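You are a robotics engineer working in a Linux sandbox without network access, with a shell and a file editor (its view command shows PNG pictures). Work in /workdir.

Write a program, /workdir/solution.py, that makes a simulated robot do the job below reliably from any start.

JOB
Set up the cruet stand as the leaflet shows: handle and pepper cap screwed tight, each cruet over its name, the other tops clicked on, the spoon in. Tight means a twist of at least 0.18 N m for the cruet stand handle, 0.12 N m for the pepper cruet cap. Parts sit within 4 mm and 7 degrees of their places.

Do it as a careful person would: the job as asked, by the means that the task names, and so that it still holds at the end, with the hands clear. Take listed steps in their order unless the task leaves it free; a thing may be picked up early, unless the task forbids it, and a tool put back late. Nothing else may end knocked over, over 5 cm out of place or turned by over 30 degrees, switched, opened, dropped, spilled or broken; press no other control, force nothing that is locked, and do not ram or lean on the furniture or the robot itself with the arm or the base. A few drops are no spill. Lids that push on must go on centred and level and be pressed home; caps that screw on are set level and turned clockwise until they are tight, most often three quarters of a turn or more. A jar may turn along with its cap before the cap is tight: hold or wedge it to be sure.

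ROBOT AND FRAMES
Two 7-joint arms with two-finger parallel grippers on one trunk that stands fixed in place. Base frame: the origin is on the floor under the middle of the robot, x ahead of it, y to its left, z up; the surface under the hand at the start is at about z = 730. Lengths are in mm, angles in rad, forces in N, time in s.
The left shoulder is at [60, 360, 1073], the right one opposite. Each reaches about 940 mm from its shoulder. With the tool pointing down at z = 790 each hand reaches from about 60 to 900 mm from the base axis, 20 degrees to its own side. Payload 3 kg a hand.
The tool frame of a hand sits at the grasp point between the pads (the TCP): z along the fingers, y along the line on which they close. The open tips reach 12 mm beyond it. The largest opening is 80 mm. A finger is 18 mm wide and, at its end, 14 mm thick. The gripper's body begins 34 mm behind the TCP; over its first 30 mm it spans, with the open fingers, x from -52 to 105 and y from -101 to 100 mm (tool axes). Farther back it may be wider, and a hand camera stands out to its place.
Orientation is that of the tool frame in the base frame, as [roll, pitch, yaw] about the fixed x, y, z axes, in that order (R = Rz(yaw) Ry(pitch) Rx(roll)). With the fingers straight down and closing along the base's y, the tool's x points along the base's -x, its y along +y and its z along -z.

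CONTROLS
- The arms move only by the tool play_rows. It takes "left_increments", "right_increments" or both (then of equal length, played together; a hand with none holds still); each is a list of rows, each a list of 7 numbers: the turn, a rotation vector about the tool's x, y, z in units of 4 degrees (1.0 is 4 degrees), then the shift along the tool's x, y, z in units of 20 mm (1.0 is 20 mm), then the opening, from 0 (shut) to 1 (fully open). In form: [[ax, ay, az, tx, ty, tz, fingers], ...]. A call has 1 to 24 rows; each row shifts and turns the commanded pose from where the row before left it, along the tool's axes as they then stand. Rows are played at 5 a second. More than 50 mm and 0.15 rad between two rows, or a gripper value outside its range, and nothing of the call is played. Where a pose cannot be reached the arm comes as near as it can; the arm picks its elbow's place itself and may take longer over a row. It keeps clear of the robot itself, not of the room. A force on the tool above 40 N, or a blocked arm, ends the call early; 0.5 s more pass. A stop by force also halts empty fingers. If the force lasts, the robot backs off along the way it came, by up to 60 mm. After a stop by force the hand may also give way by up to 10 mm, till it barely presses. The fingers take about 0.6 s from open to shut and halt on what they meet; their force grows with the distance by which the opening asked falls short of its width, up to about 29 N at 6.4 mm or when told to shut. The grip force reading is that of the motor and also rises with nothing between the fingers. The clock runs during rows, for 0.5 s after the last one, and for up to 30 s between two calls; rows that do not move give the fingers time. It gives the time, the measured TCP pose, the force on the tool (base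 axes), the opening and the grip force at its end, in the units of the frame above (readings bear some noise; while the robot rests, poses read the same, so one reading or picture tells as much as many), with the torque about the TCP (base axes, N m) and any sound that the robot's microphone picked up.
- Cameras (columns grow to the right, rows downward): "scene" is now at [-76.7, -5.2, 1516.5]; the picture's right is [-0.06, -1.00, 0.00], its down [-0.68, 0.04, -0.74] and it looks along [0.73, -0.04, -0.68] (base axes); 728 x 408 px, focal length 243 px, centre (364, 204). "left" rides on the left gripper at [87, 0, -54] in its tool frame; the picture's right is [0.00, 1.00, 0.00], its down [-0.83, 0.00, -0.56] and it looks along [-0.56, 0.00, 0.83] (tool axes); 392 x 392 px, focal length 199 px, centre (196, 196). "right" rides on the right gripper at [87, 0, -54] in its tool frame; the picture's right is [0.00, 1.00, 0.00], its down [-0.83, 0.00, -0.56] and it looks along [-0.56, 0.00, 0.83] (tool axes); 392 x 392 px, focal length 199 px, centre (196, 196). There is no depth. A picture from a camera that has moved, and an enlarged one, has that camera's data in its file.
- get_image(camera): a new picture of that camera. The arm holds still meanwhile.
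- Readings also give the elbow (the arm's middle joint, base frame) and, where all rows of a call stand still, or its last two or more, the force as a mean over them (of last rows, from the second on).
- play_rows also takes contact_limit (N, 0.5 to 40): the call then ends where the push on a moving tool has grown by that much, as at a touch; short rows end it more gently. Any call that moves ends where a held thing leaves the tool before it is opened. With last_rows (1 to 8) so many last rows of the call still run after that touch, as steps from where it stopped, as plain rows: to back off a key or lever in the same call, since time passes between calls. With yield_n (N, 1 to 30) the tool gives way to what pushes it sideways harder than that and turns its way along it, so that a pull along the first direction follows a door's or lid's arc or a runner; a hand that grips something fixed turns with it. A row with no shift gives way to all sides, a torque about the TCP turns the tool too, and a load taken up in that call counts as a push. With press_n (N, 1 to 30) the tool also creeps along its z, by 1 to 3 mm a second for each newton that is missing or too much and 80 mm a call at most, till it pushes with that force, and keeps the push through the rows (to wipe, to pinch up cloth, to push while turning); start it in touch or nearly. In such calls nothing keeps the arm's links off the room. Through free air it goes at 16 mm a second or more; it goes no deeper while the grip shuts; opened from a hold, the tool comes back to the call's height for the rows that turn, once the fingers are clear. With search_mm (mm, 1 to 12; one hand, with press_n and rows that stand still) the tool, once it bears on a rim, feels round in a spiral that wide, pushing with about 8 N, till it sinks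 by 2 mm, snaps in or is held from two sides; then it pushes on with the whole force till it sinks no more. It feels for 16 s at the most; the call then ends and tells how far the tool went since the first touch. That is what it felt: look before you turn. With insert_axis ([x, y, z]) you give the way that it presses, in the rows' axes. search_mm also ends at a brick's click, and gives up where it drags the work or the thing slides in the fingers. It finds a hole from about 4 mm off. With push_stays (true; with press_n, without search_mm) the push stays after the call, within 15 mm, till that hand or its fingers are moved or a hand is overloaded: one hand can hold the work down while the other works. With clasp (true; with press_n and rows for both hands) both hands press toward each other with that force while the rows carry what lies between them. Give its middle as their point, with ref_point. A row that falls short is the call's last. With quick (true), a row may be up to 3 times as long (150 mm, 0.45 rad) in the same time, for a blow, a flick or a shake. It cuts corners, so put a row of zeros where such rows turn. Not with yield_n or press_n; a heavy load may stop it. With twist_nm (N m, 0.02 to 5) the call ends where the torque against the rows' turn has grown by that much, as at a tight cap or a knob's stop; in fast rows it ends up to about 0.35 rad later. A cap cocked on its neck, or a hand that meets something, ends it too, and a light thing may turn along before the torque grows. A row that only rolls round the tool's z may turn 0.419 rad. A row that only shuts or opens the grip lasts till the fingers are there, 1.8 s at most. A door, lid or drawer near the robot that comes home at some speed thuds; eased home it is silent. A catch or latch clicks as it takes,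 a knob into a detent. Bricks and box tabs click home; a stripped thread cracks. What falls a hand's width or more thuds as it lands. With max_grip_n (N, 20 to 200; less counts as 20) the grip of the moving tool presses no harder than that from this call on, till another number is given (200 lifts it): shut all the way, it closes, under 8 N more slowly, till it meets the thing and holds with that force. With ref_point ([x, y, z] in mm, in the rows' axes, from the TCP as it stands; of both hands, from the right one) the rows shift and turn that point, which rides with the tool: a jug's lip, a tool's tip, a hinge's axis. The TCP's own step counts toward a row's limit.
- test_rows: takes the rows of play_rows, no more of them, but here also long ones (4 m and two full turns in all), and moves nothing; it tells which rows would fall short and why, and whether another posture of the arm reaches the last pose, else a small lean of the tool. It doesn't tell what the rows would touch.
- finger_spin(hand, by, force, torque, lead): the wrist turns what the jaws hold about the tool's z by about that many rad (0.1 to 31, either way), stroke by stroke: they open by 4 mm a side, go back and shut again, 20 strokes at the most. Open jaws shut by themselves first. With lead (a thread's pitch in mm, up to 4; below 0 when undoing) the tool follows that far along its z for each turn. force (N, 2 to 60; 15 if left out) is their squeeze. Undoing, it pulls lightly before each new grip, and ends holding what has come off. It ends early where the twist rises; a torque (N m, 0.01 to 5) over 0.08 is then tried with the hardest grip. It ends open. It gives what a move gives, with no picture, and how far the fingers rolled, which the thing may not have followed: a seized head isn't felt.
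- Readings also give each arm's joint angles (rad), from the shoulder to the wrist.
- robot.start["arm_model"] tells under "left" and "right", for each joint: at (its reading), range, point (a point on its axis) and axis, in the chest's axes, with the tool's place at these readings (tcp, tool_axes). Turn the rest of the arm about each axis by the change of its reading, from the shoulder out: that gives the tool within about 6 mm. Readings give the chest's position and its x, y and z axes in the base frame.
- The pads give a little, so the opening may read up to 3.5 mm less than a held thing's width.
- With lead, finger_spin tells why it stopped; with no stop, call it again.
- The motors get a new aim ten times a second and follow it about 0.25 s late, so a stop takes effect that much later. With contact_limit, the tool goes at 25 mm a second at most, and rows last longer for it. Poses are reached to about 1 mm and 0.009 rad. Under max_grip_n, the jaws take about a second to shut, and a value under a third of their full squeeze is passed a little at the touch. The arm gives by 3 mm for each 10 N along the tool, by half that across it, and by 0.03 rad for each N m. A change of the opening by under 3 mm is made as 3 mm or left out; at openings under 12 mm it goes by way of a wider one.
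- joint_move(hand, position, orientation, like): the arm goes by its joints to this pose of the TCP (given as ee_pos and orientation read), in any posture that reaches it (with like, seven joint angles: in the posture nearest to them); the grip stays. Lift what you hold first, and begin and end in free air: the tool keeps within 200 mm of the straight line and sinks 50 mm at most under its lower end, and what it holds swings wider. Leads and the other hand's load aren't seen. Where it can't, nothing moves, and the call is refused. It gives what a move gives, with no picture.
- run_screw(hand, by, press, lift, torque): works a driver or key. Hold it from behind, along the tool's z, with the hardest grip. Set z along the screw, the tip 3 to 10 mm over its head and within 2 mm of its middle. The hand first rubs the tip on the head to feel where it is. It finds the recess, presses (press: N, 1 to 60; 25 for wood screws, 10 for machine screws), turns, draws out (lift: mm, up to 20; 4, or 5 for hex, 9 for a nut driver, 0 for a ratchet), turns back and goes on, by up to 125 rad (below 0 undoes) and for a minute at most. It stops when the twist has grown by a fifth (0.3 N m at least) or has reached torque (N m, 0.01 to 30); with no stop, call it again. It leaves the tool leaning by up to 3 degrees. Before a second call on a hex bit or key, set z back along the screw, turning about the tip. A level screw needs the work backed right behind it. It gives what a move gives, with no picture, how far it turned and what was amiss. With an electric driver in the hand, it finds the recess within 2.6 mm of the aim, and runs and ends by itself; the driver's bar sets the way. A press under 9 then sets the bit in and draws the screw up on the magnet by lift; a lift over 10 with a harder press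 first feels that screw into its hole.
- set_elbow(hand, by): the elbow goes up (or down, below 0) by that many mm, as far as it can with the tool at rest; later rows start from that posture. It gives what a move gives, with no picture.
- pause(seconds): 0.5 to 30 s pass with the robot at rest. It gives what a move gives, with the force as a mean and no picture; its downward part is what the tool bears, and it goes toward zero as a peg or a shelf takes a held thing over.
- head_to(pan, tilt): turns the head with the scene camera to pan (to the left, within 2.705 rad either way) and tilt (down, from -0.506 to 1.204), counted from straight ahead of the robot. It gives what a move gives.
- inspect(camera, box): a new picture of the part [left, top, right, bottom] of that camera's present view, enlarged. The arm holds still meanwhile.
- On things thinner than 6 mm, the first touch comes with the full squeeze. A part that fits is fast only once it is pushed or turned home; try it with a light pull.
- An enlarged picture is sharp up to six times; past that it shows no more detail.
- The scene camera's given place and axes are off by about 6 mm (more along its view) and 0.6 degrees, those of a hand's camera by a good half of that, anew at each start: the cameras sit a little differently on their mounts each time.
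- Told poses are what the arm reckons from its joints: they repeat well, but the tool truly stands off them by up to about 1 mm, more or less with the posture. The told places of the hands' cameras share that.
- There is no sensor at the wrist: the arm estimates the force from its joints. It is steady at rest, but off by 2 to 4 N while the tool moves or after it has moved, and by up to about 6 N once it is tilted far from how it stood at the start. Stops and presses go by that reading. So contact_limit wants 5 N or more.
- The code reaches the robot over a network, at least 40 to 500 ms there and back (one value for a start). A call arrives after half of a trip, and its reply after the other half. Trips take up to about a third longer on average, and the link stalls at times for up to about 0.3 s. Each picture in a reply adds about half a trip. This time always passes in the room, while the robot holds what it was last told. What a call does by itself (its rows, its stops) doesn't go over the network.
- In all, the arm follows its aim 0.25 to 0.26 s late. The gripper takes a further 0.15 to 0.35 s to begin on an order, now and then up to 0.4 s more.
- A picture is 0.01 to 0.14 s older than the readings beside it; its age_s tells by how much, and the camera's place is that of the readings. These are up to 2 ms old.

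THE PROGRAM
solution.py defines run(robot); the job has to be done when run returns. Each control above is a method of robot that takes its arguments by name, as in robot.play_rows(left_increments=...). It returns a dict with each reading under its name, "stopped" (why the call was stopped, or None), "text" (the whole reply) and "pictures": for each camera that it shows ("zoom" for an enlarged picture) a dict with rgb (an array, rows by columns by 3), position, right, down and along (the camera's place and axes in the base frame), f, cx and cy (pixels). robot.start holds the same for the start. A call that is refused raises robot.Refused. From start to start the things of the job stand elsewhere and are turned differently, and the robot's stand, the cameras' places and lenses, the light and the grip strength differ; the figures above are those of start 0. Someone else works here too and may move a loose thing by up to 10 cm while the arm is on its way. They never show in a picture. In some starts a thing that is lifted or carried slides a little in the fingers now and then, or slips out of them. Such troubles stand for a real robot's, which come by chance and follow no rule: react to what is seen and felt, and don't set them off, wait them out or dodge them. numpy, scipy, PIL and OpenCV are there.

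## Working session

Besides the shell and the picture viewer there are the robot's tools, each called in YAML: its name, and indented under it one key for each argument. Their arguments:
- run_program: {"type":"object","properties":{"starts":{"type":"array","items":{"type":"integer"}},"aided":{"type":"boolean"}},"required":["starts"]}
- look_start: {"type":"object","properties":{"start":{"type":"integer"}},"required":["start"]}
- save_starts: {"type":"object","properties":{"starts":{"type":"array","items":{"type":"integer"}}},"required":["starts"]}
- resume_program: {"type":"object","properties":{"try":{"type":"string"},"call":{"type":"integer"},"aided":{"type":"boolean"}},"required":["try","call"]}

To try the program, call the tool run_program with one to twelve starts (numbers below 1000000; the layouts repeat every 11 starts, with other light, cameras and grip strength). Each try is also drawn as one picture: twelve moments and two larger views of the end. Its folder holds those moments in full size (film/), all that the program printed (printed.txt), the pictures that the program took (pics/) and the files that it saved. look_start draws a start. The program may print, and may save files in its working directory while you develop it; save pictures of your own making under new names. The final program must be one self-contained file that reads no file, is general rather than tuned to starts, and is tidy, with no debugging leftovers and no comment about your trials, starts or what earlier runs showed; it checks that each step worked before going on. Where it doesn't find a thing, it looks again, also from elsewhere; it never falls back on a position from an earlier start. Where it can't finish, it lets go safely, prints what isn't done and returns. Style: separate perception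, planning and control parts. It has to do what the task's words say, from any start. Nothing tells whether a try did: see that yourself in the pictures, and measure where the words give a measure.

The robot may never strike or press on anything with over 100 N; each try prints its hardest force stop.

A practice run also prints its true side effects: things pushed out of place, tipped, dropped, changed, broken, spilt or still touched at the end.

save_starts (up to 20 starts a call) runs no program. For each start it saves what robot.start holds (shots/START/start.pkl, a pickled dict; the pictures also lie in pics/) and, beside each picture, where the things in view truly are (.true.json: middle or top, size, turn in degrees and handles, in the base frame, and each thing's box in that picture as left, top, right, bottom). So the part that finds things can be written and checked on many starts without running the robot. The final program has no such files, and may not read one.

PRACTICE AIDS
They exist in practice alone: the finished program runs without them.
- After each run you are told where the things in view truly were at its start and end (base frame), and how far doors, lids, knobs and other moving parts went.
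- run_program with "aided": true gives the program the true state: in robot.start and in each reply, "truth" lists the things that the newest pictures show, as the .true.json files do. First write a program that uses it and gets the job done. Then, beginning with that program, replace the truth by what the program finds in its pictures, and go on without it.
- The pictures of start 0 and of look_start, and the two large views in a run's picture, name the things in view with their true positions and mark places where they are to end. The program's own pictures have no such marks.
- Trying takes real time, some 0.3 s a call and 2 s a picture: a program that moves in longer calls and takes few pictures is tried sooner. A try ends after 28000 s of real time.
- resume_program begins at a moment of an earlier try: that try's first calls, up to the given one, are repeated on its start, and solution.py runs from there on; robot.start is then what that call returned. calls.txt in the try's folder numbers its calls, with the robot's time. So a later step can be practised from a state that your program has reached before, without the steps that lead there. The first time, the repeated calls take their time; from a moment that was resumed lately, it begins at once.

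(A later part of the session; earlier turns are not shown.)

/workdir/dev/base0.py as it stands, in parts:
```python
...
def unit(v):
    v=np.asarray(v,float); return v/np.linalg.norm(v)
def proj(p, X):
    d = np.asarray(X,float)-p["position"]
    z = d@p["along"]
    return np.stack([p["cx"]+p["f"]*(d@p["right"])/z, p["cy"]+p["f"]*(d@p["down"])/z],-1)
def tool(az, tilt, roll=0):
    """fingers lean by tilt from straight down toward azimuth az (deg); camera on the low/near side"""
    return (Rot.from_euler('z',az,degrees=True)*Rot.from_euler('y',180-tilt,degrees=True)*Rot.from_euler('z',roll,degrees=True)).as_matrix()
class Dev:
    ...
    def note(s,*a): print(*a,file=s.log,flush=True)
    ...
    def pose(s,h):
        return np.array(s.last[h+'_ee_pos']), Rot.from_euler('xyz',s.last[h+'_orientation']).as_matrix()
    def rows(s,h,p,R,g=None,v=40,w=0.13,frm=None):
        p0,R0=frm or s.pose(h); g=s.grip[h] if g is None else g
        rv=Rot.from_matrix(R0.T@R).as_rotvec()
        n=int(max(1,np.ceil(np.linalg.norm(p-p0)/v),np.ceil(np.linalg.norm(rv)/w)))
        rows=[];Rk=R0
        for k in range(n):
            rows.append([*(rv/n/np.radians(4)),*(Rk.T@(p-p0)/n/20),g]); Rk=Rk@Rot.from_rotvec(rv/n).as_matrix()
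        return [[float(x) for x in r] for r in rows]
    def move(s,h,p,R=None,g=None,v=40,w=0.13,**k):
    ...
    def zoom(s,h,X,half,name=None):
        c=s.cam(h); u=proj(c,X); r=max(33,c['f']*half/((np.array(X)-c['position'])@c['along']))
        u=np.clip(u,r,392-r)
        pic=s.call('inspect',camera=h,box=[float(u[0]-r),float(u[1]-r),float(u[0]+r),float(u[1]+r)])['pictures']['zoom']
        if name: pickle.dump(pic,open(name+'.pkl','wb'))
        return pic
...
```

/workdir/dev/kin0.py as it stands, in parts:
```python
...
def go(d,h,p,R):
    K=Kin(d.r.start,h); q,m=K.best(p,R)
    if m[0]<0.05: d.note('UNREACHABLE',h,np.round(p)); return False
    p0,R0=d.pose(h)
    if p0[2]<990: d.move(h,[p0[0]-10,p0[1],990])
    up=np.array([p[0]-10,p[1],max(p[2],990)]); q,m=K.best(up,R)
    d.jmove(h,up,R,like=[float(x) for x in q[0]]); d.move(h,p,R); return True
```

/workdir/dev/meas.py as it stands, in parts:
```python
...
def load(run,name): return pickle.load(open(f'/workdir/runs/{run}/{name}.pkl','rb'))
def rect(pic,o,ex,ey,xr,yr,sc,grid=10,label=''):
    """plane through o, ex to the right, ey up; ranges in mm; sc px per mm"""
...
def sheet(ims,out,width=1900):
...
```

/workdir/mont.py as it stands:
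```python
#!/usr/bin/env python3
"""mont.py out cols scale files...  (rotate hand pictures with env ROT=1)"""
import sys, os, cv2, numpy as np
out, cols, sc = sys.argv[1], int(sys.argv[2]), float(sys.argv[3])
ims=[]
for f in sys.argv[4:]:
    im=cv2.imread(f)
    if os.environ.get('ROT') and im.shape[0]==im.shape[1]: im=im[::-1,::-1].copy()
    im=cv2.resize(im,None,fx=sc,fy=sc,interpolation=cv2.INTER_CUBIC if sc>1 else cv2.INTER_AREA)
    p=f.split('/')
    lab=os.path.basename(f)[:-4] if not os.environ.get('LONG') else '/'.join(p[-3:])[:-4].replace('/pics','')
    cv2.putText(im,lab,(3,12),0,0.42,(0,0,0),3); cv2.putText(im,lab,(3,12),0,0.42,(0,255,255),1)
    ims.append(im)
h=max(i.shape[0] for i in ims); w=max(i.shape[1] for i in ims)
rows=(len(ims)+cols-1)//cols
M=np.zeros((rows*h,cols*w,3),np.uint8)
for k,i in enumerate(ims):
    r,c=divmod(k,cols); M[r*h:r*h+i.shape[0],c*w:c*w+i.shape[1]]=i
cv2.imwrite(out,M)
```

View /workdir/tmp/a.png

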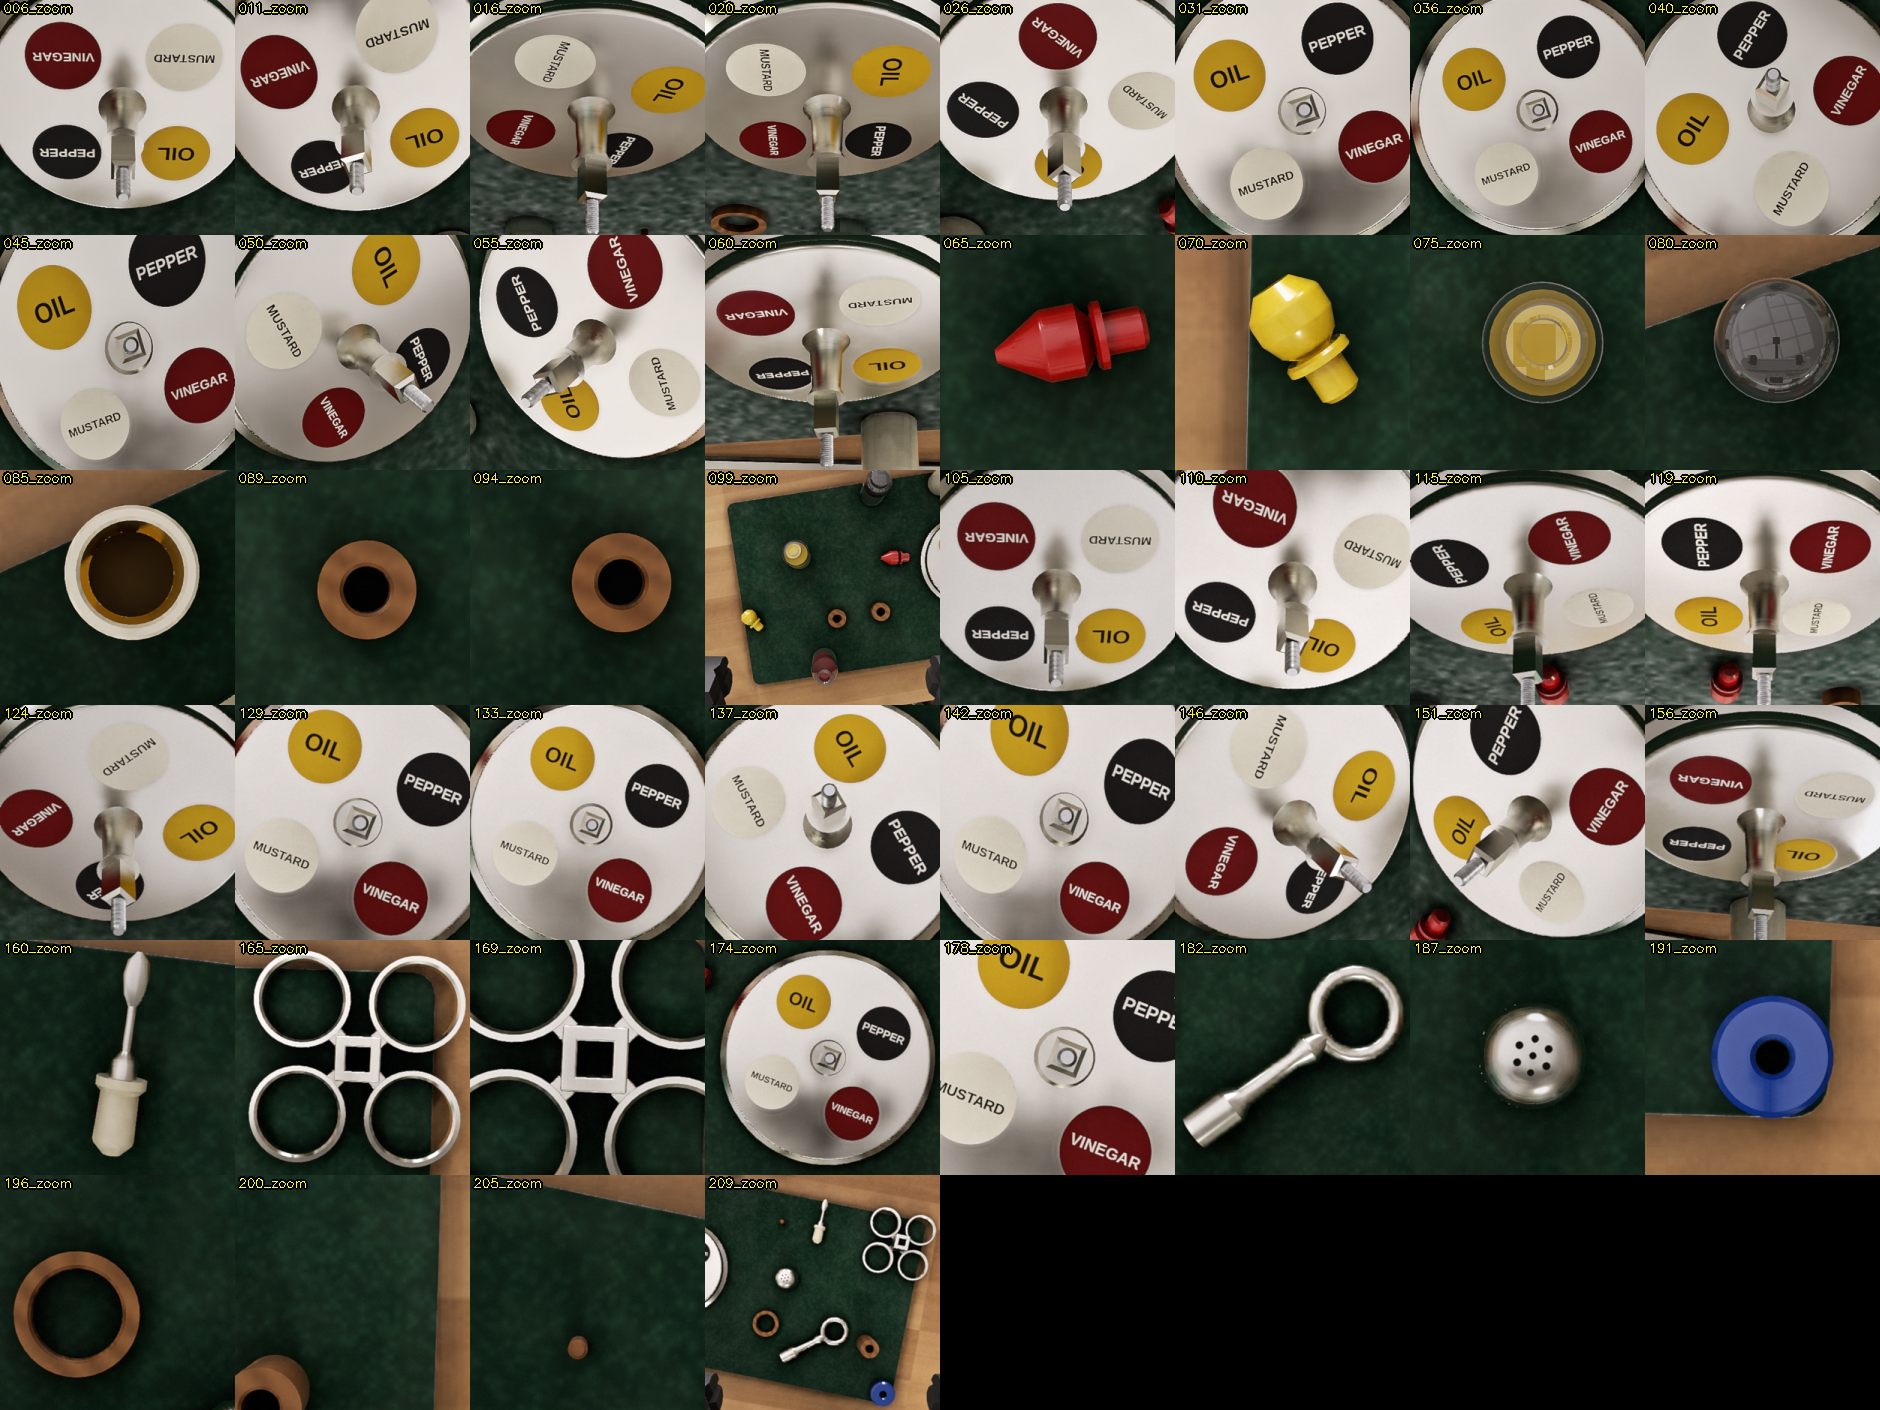

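```bash
cd /workdir; cat > tmp/cal.py <<'EOF'
import sys; sys.path.insert(0,'/workdir/dev')
from meas import *
from scipy.optimize import least_squares
from scipy.ndimage import map_coordinates, gaussian_filter
np.set_printoptions(precision=2,suppress=True,linewidth=200)
R='007_start0'
def fixed(p,c):
    C=np.stack([p['right'],p['down'],p['along']],1); C=Rot.from_matrix(C).as_matrix(); C2=C@Rot.from_rotvec(np.radians(c[3:6])).as_matrix()
    return dict(p,position=p['position']+C@c[:3],right=C2[:,0],down=C2[:,1],along=C2[:,2])
def back(p,uv,z):
    r=p['along']+((uv[:,:1]-p['cx'])*p['right']+(uv[:,1:]-p['cy'])*p['down'])/p['f']
    return p['position']+r*((z-p['position'][2])/r[:,2:])
def discs(p):
    hsv=cv2.cvtColor(p['rgb'],cv2.COLOR_RGB2HSV).astype(int); h,s,v=hsv.transpose(2,0,1)
    ms={0:(h>15)&(h<35)&(s>150)&(v>110),1:(v<60)&(s<90),2:((h<8)|(h>165))&(s>140)&(v>50)}
    out=[]
    g=gaussian_filter(p['rgb'][...,2].astype(float),0.7)
    for k,m in ms.items():
        m=cv2.morphologyEx(m.astype(np.uint8),cv2.MORPH_OPEN,np.ones((3,3)))
        m=cv2.morphologyEx(m,cv2.MORPH_CLOSE,np.ones((9,9)))
        cs,_=cv2.findContours(m,cv2.RETR_EXTERNAL,cv2.CHAIN_APPROX_NONE)
        exp=np.array([741,-47,756])+np.array([[28,28,0],[28,-28,0],[-28,-28,0]])[k]
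        cs=[c[:,0].astype(float) for c in cs if len(c)>100]
        cs=[c for c in cs if np.linalg.norm(back(p,c,756).mean(0)-exp)<16]
        if not cs: continue
        c=max(cs,key=len); t=np.roll(c,-4,0)-np.roll(c,4,0); n=np.stack([-t[:,1],t[:,0]],1); n/=np.linalg.norm(n,axis=1,keepdims=True)+1e-9
        c,n=c[::4],n[::4]; ok=(c.min(1)>6)&(c.max(1)<385); c,n=c[ok],n[ok]
        s_=np.arange(-5,5.01,0.25); P=c[:,None]+s_[None,:,None]*n[:,None]
        prof=map_coordinates(g,[P[...,1],P[...,0]],order=1); gr=np.abs(np.gradient(prof,axis=1))**2
        off=(gr*s_).sum(1)/gr.sum(1); out.append((k,c+off[:,None]*n+0.5))
    return out
pics=[(hi,load(R,f'cal_{h}_{i}')) for hi,h in enumerate(['left','right']) for i in range(12)]
obs=[discs(p) for _,p in pics]
def res(x,split=False):
    r=[]; c,s=np.cos(np.radians(x[15])),np.sin(np.radians(x[15])); M=np.array([[c,-s],[s,c]])
    for (hi,p),ob in zip(pics,obs):
        q=fixed(p,x[6*hi:6*hi+6]); rr=[]
        for k,uv in ob:
            cen=x[12:14]+M@(x[16]*np.array([[1,1],[1,-1],[-1,-1]])[k]); P=back(q,uv,x[14])[:,:2]-cen
            e=np.linalg.norm(P,axis=1)-x[17]; rr.append((e,P/np.linalg.norm(P,axis=1,keepdims=True)))
        r.append((np.concatenate([a for a,_ in rr]),np.concatenate([b for _,b in rr])))
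    return r if split else np.concatenate([a for a,_ in r])
x0=np.r_[np.zeros(12),741,-47,756,-1,28,17.5]
s=least_squares(res,x0,loss='soft_l1',f_scale=0.3); s=least_squares(res,s.x,loss='cauchy',f_scale=0.4)
print(s.x)
for (hi,p),(e,n) in zip(pics,res(s.x,True)):
    ok=np.abs(e)<2; t=np.linalg.lstsq(n[ok],e[ok],rcond=None)[0]; print(hi,t,np.median(np.abs(e-n@t)).round(2),np.round(p['q'],1))
np.save('tmp/cal0.npy',s.x)
EOF
python3 tmp/cal.py
```

```text
[ -2.84   1.93  -0.84  -0.34  -0.13   0.29  -1.31   0.09   4.09   0.11  -0.01  -0.15 741.35 -48.15 755.66  -1.26  28.28  17.83]
0 [-0.11  0.27] 0.04 [ 0.5  0.7  0.1  1.4 -0.   1.1  0.6]
0 [-0.39  0.15] 0.04 [ 0.6  0.8 -0.   1.3 -0.   0.9  0.2]
0 [-0.29 -0.05] 0.08 [ 0.1  0.6  0.3  1.8  0.2  0.5 -1. ]
0 [-0.22 -0.15] 0.08 [ 0.3  0.7  0.   1.5  0.6  0.9 -1.7]
0 [-0.22  0.42] 0.05 [ 0.7  0.9 -0.1  1.1  0.1  1.2  1.3]
0 [-0.15  0.16] 0.03 [ 0.5  0.7 -0.   1.8 -0.5  0.2 -2.5]
0 [-0.1   0.07] 0.02 [ 0.4  0.4  0.1  1.7 -0.4  0.4 -2.7]
0 [-0.08  0.04] 0.03 [0.1 0.6 0.5 1.8 1.1 0.2 1.5]
0 [-0.69  0.04] 0.03 [ 0.5  0.5  0.1  1.6 -0.1  0.8 -2.9]
0 [-0.14  0.16] 0.05 [ 0.5  0.5  0.   1.9 -0.1  0.3 -1.4]
0 [0.03 0.38] 0.04 [ 0.9  0.6 -0.3  1.9  0.2  0.3  1.6]
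0 [-0.49 -0.02] 0.04 [ 0.2  0.3  0.4  2.1 -1.5  0.4  1.8]
1 [ 0.04 -0.21] 0.05 [ 0.3  0.5  0.2  1.7 -0.1  1.   0.5]
1 [ 0.24 -0.3 ] 0.05 [ 0.4  0.6  0.1  1.6 -0.1  0.7  0.2]
1 [ 0.19 -0.04] 0.08 [ 0.1  0.5  0.2  1.9  0.4  0.6 -1.3]
1 [-0.02 -0.31] 0.09 [-0.   0.6  0.2  1.6  0.5  0.9 -1.8]
1 [ 0.22 -0.25] 0.04 [ 0.6  0.6 -0.   1.5  0.   1.   1.3]
1 [ 0.47 -0.39] 0.04 [ 0.5  0.6 -0.1  2.  -0.2  0.  -2.8]
1 [0.28 0.04] 0.05 [ 0.4  0.3  0.1  1.9 -0.2  0.3 -2.9]
1 [0.21 0.32] 0.03 [0.2 0.5 0.2 1.9 1.3 0.4 1.2]
1 [ 0.03 -0.2 ] 0.04 [ 0.4  0.4  0.1  1.9 -0.1  0.7 -3. ]
1 [ 0.58 -0.38] 0.04 [ 0.4  0.4  0.1  2.1 -0.1  0.2  1.7]
1 [ 0.32 -0.05] 0.06 [ 0.4  0.4  0.   2.1  0.   0.2 -1.6]
1 [1.18 0.03] 0.09 [-0.5  0.3  0.9  2.3 -1.8  0.4  1.8]
```

```bash
cd /workdir; cat >> dev/meas.py <<'EOF'
def fixed(p,c):
    C=np.stack([p['right'],p['down'],p['along']],1); C=Rot.from_matrix(C).as_matrix(); C2=C@Rot.from_rotvec(np.radians(c[3:6])).as_matrix()
    return dict(p,position=p['position']+C@c[:3],right=C2[:,0],down=C2[:,1],along=C2[:,2])
def back(p,uv,z):
    r=p['along']+((uv[:,:1]-p['cx'])*p['right']+(uv[:,1:]-p['cy'])*p['down'])/p['f']
    return p['position']+r*((z-p['position'][2])/r[:,2:])
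def loadc(run,n,h=None):
    p=load(run,n); x=np.load('/workdir/tmp/cal0.npy'); h=h or p['hand']; return fixed(p,x[:6] if h=='left' else x[6:12])
EOF
cat > tmp/m.py <<'EOF'
import sys; sys.path.insert(0,'/workdir/dev')
from meas import *
R='007_start0'; ims=[]
def lying(n,z,tilt,xr,yr,sc,hint):
    p=loadc(R,n); v=p['rgb'].astype(int); m=(v[...,0]>70)
    if 'spoon' in n: m&=(v[...,2]>0.75*v[...,0])
    if 'oil' in n: m&=(v[...,2]<0.45*v[...,0])&(v[...,0]>120)
    k,lab,st,_=cv2.connectedComponentsWithStats(m.astype(np.uint8)); m=lab==1+st[1:,4].argmax()
    P=back(p,np.argwhere(m)[:,::-1]+0.5,z); c=P.mean(0); w,V=np.linalg.eigh(np.cov(P.T)); a=V[:,2]*np.sign(V[:,2]@hint)
    s=(P-c)@a; o=c+a*s.min(); a3=a*np.cos(np.radians(tilt))+np.array([0,0,np.sin(np.radians(tilt))]); o=o-np.array([0,0,(s.max()-s.min())/2*np.sin(np.radians(tilt))])
    print(n,c+a*(s.min()+s.max())/2,a,s.max()-s.min())
    ims.append(rect(p,o,a3,np.cross([0,0,1],a),xr,yr,sc,5 if sc<10 else 2,n))
lying('top_handle',748.5,-2,(-5,120),(-27,27),8,[1,-1,0])
lying('top_spoon',750.5,-5,(-4,72),(-12,12),11,[-1,0,0])
lying('top_oil_stopper',751.5,8,(-4,42),(-15,15),13,[1,1,0])
lying('top_vinegar_stopper',752,-1,(-4,48),(-14,14),13,[0,1,0])
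def top(n,o,h,sc,g=5):
    ims.append(rect(loadc(R,n),o,[0,-1,0],[1,0,0],(-h,h),(-h,h),sc,g,n))
top('top_frame',[839,-381,750],56,5.5)
top('top_hub',[839,-381,763],16,12,2)
top('top_lid',[603,-395,758],22,9)
top('top_cap',[753,-216,768],20,10)
top('top_mustard_cruet',[870,-26,806],22,9)
top('top_oil_cruet',[793,218,826],16,12,2)
top('top_h1',[688,103,754],18,10)
top('top_h3',[685,-212,750],26,7)
sheet(ims,'tmp/a.png')
EOF
python3 tmp/m.py
```

```text
top_handle [ 664.44451514 -276.37025451  748.5       ] [ 0.60466266 -0.79648168 -0.        ] 115.60329676186649
top_spoon [ 851.50328974 -253.90262878  750.5       ] [-0.99823476  0.05939157  0.        ] 68.96348500757543
top_oil_stopper [705.49258386 305.65446996 751.5       ] [0.82259194 0.56863212 0.        ] 37.99576458148505
top_vinegar_stopper [766.78865448  74.88199698 752.        ] [0.16708154 0.98594308 0.        ] 26.931773691490832
```

View /workdir/tmp/a.png

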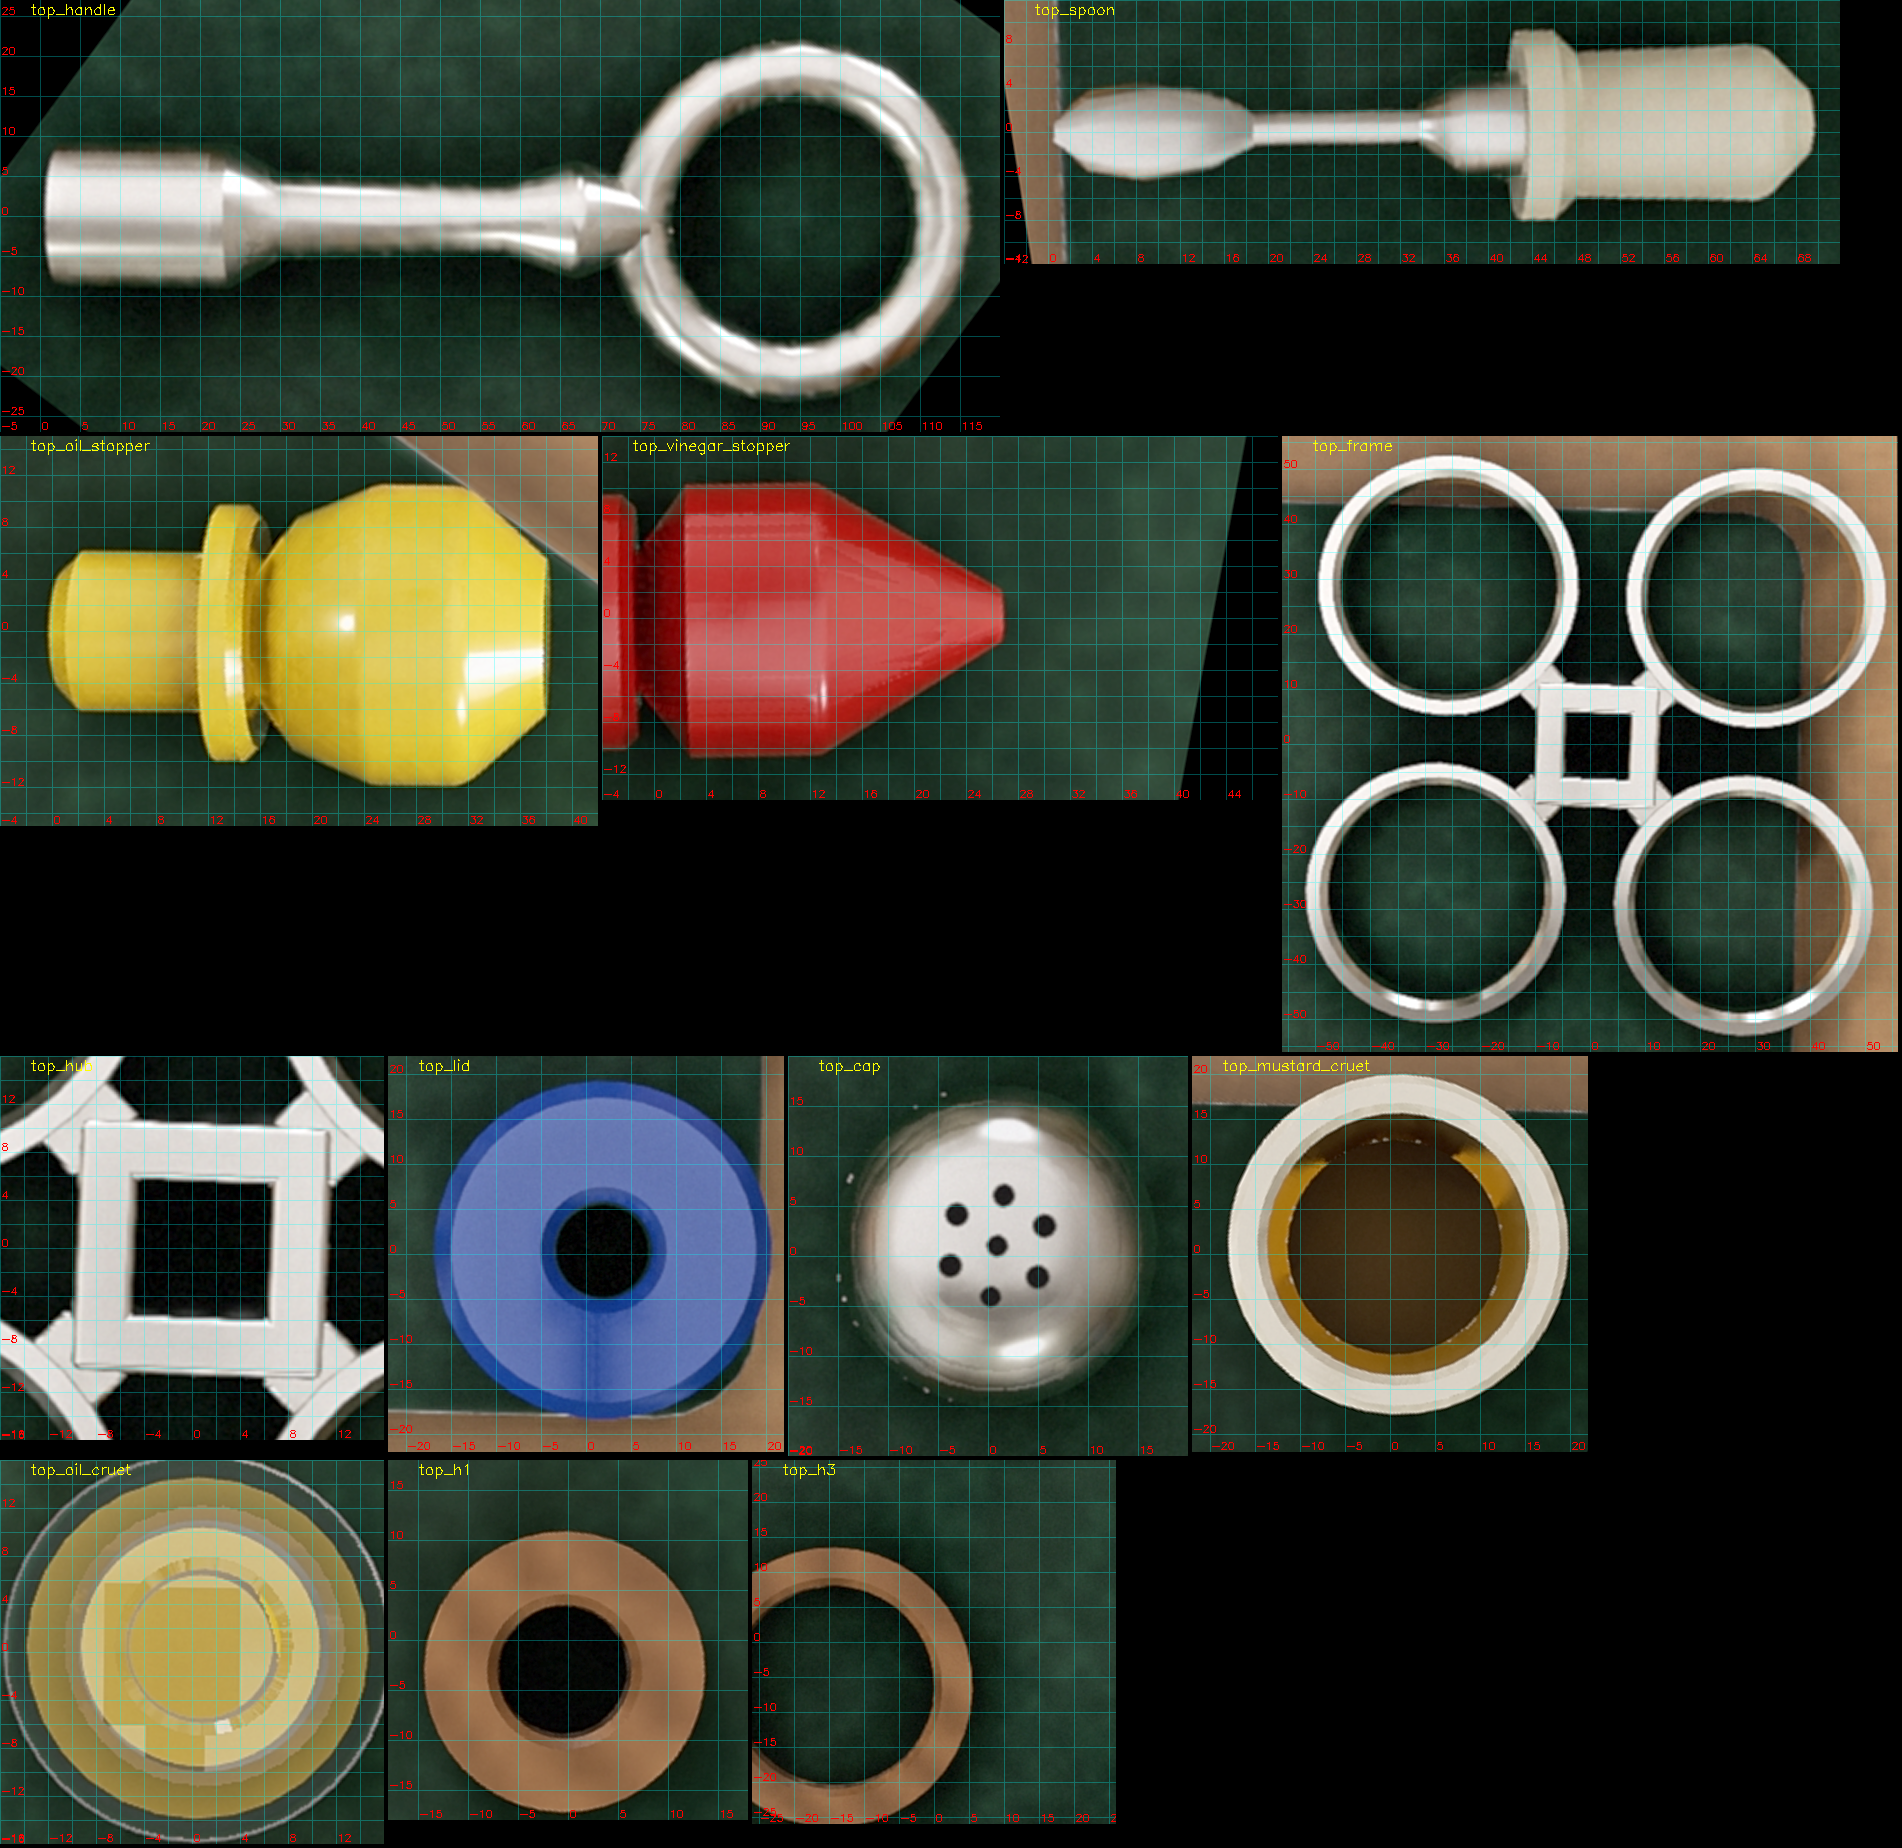

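```bash
cd /workdir; cat > dev/exp0.py <<'EOF'
STD=('clock','left_','right_','chest','head pan','left joints','right joints')
def rz(a): return Rot.from_euler('z',a,degrees=True).as_matrix()
class X(Dev):
    def call(s,name,**k):
        r=super().call(name,**k); s.n=getattr(s,'n',0)+1
        extra=[l for l in r['text'].split('\n') if not l.startswith(STD) and 'cx and cy' not in l]
        if extra: s.note('   >',s.n,name,' | '.join(extra)[:400])
        return r
    def st(s,h,tag=''):
        p,R=s.pose(h); L=s.last
        s.note(tag,s.n,'t',L['clock'],h,p.round(1),'az',np.degrees(np.arctan2(-R[0,1],R[1,1])).round(1),'F',L[h+'_ft_force'],'M',L[h+'_moment'],'w',L[h+'_gripper_width'],'gf',L[h+'_finger_force'])
    def jaws(s,h,w,**k):
        s.grip[h]=w/80; s.call('play_rows',**{h+'_increments':[[0,0,0,0,0,0,w/80]]*3},**k); s.st(h,'jaws')
    def arc(s,h,c,deg,dz=0,step=5,**k):
        p,R=s.pose(h); n=int(np.ceil(abs(deg)/step)); rows=[]; c=np.array(c,float); cur=(p,R)
        for i in range(1,n+1):
            Q=rz(deg*i/n); nx=(c+Q@(p-c)+[0,0,dz*i/n],Q@R); rows+=s.rows(h,*nx,frm=cur,w=0.41); cur=nx
        r=s.call('play_rows',**{h+'_increments':rows},**k); s.st(h,'arc'); return r
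    def press(s,h,f,n=8,**k):
        p,R=s.pose(h)
        r=s.call('play_rows',**{h+'_increments':[[0,0,0,0,0,0,s.grip[h]]]*n},press_n=f,insert_axis=[float(x) for x in R.T@[0,0,-1]],**k); s.st(h,'press'); return r
    def rel(s,h,v,**k):
        return s.move(h,s.pose(h)[0]+v,**k)
    def see(s,h,X,half,name):
        pic=s.zoom(h,X,half); pic['hand']=h; pickle.dump(pic,open(name+'.pkl','wb'))
    def scene(s,X,name,half=90):
        c=s.r.start['pictures'].get('scene') or s.call('get_image',camera='scene')['pictures']['scene']; u=proj(c,X)
        pic=s.call('inspect',camera='scene',box=[float(u[0]-60),float(u[1]-34),float(u[0]+60),float(u[1]+34)])['pictures']['zoom']
S=np.array([741.35,-48.15,741.7]); YAW=-1.26
def seat(i,j): return S+rz(YAW)@[28.28*i,28.28*j,14]
EOF
cat dev/base0.py dev/kin0.py dev/exp0.py > solution.py; cat >> solution.py <<'EOF'
def run(robot):
    d=X(robot); h='right'
    go(d,'left',[450,520,1120],tool(0,0))
    F=np.array([838.7,-381.7,741.7]); R=tool(-2.3,15)
    d.jaws(h,34); go(d,h,F+[0,0,70],R); d.move(h,F+[0,0,24.5],R,v=15); d.jaws(h,0)
    d.rel(h,[0,0,110],v=25); R=tool(YAW,15); d.move(h,S+[0,0,24.5+95],R)
    d.see(h,S+[0,0,90],60,'f1')
    d.move(h,S+[0,0,24.5+43],R,v=5,contact_limit=8); d.st(h,'down'); d.press(h,8); d.jaws(h,34); d.rel(h,[0,0,80])
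    # handle
    a=unit([0.6047,-0.7965,0]); B=np.array([664.4,-276.4,748.5])-57.5*a
    az=np.degrees(np.arctan2(-a[1],-a[0])); al=30
    R=tool(az,al,180); G=B+55*a; G[2]=741.7+16
    d.jaws(h,30); go(d,h,G+[0,0,50],R); d.move(h,G,R,v=12,contact_limit=8); d.jaws(h,0)
    p,R=d.pose(h); a3=unit(a+[0,0,-0.035]); B[2]=741.7+9
    bt=R.T@(B-p); at=R.T@a3; d.note('inhand',bt,at)
    d.rel(h,[0,0,150],v=25); d.see(h,d.pose(h)[0],60,'h1')
    beta=np.degrees(np.arccos(-at[2])); R=tool(60,beta); d.note(beta,R@at)
    top=S+[0,0,80]
    go(d,h,top+[0,0,25]-R@bt,R); d.move(h,top+[0,0,5]-R@bt,R,v=10); d.see(h,top,30,'h2')
    d.move(h,top+[0,0,-14]-R@bt,R,v=2,contact_limit=6); d.st(h,'down'); d.note('bottom at',d.pose(h)[0]+d.pose(h)[1]@bt-S)
    d.press(h,6); d.note('bottom at',d.pose(h)[0]+d.pose(h)[1]@bt-S); d.see(h,top,30,'h3')
    for i in range(3):
        d.arc(h,S,-30,press_n=6,insert_axis=[float(x) for x in -at]); d.note('bottom at',d.pose(h)[0]+d.pose(h)[1]@bt-S)
    d.see(h,top,30,'h4')
    d.jaws(h,30); d.call('pause',seconds=1); d.see(h,top,70,'h5')
EOF
```

```text
(no output)
```

run_program:
  starts: [0]

```text
start 0: the program crashed; ended at 12 s after 7 calls; force stops 0; side effects: cr frame is still touched; picture: runs/008_start0/film.png
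truly, at the start (base frame, mm): cruet stand base middle [741.0, -47.0, 782.0], turned -91.0 degrees; cruet ring frame middle [839.0, -381.0, 752.0], turned 88.0 degrees; oil cruet middle [793.0, 218.0, 784.0], turned -1.0 degrees; vinegar cruet middle [622.0, 205.0, 784.0], turned -77.0 degrees; pepper cruet middle [873.0, 84.0, 777.0], turned 131.0 degrees; mustard cruet middle [870.0, -26.0, 774.0], turned 7.0 degrees; mustard spoon middle [851.0, -253.0, 751.0], turned -92.0 degrees; cruet stand handle middle [665.0, -277.0, 749.0], turned 36.0 degrees; oil stopper middle [705.0, 306.0, 752.0], turned 164.0 degrees; vinegar stopper middle [765.0, 67.0, 752.0], turned -2.0 degrees; pepper cruet cap middle [753.0, -216.0, 755.0], turned 173.0 degrees; mustard cruet lid middle [603.0, -395.0, 750.0], turned -141.0 degrees; green baize board middle [741.0, -47.0, 758.0], turned -91.0 degrees
truly, at the end (base frame, mm): cruet stand base middle [741.0, -47.0, 782.0], turned -91.0 degrees; cruet ring frame middle [839.0, -381.0, 753.0], turned 88.0 degrees; oil cruet middle [793.0, 218.0, 784.0], turned -1.0 degrees; vinegar cruet middle [622.0, 205.0, 784.0], turned -77.0 degrees; pepper cruet middle [873.0, 84.0, 777.0], turned 131.0 degrees; mustard cruet middle [870.0, -26.0, 774.0], turned 7.0 degrees; mustard spoon middle [851.0, -253.0, 751.0], turned -92.0 degrees; cruet stand handle middle [665.0, -277.0, 749.0], turned 36.0 degrees; oil stopper middle [705.0, 306.0, 752.0], turned 164.0 degrees; vinegar stopper middle [765.0, 67.0, 752.0], turned -2.0 degrees; pepper cruet cap middle [753.0, -216.0, 755.0], turned 173.0 degrees; mustard cruet lid middle [603.0, -395.0, 750.0], turned -141.0 degrees; green baize board middle [741.0, -47.0, 758.0], turned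 -91.0 degrees; cruet stand leaflet middle [1077.0, -16.0, 863.0], turned -105.0 degrees
Traceback (most recent call last):
  File "solution.py", line 147, in run
    d.rel(h,[0,0,110],v=25); R=tool(YAW,15); d.move(h,S+[0,0,24.5+95],R)
    ~~~~~^^^^^^^^^^^^^^^^^^
TypeError: X.rel() got multiple values for argument 'v'
```

```bash
cd /workdir; R=$(ls -d runs/*|tail -1); cut -c1-220 $R/log.txt; ROT=1 ./mont.py tmp/a.png 6 0.8 $R/pics/*zoom.png
```

```text
jmove left [ 440  520 1120] [-0.236, -0.457, -0.145, 2.405, -0.068, 1.185, -0.34]
move left [ 450.  520. 1120.] err [ 0.6 -0.2 -0.4] 0.09 F [-0.4, 0.8, 1.3] w 80.0
jaws 3 t 4.6 right [ 651.8 -220.3 1046.5] az 0.0 F [-0.4, -0.7, 0.3] M [0.0, 0.0, -0.04] w 34.0 gf 0.0
jmove right [ 828.7 -381.7  990. ] [0.03, 0.641, -0.075, 1.422, 0.059, 0.827, -0.017]
move right [ 838.7 -381.7  811.7] err [1.6 0.3 1.6] 0.6 F [-1.2, -1.8, 0.5] w 34.0
move right [ 838.7 -381.7  766.2] err [-0.5  0.1 -1.3] 0.15 F [0.7, -1.3, -0.2] w 34.0
jaws 7 t 11.4 right [ 837.7 -381.7  764.3] az -1.8 F [1.3, -0.5, -0.6] M [0.21, 0.02, 0.15] w 20.8 gf 29.0[ WARN:0@0.011] global loadsave.cpp:275 findDecoder imread_('runs/008_start0/pics/*zoom.png'): can't open/read file: check file path/integrity
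Traceback (most recent call last):
  File "/workdir/./mont.py", line 8, in <module>
    if os.environ.get('ROT') and im.shape[0]==im.shape[1]: im=im[::-1,::-1].copy()
                                 ^^^^^^^^
AttributeError: 'NoneType' object has no attribute 'shape'
```

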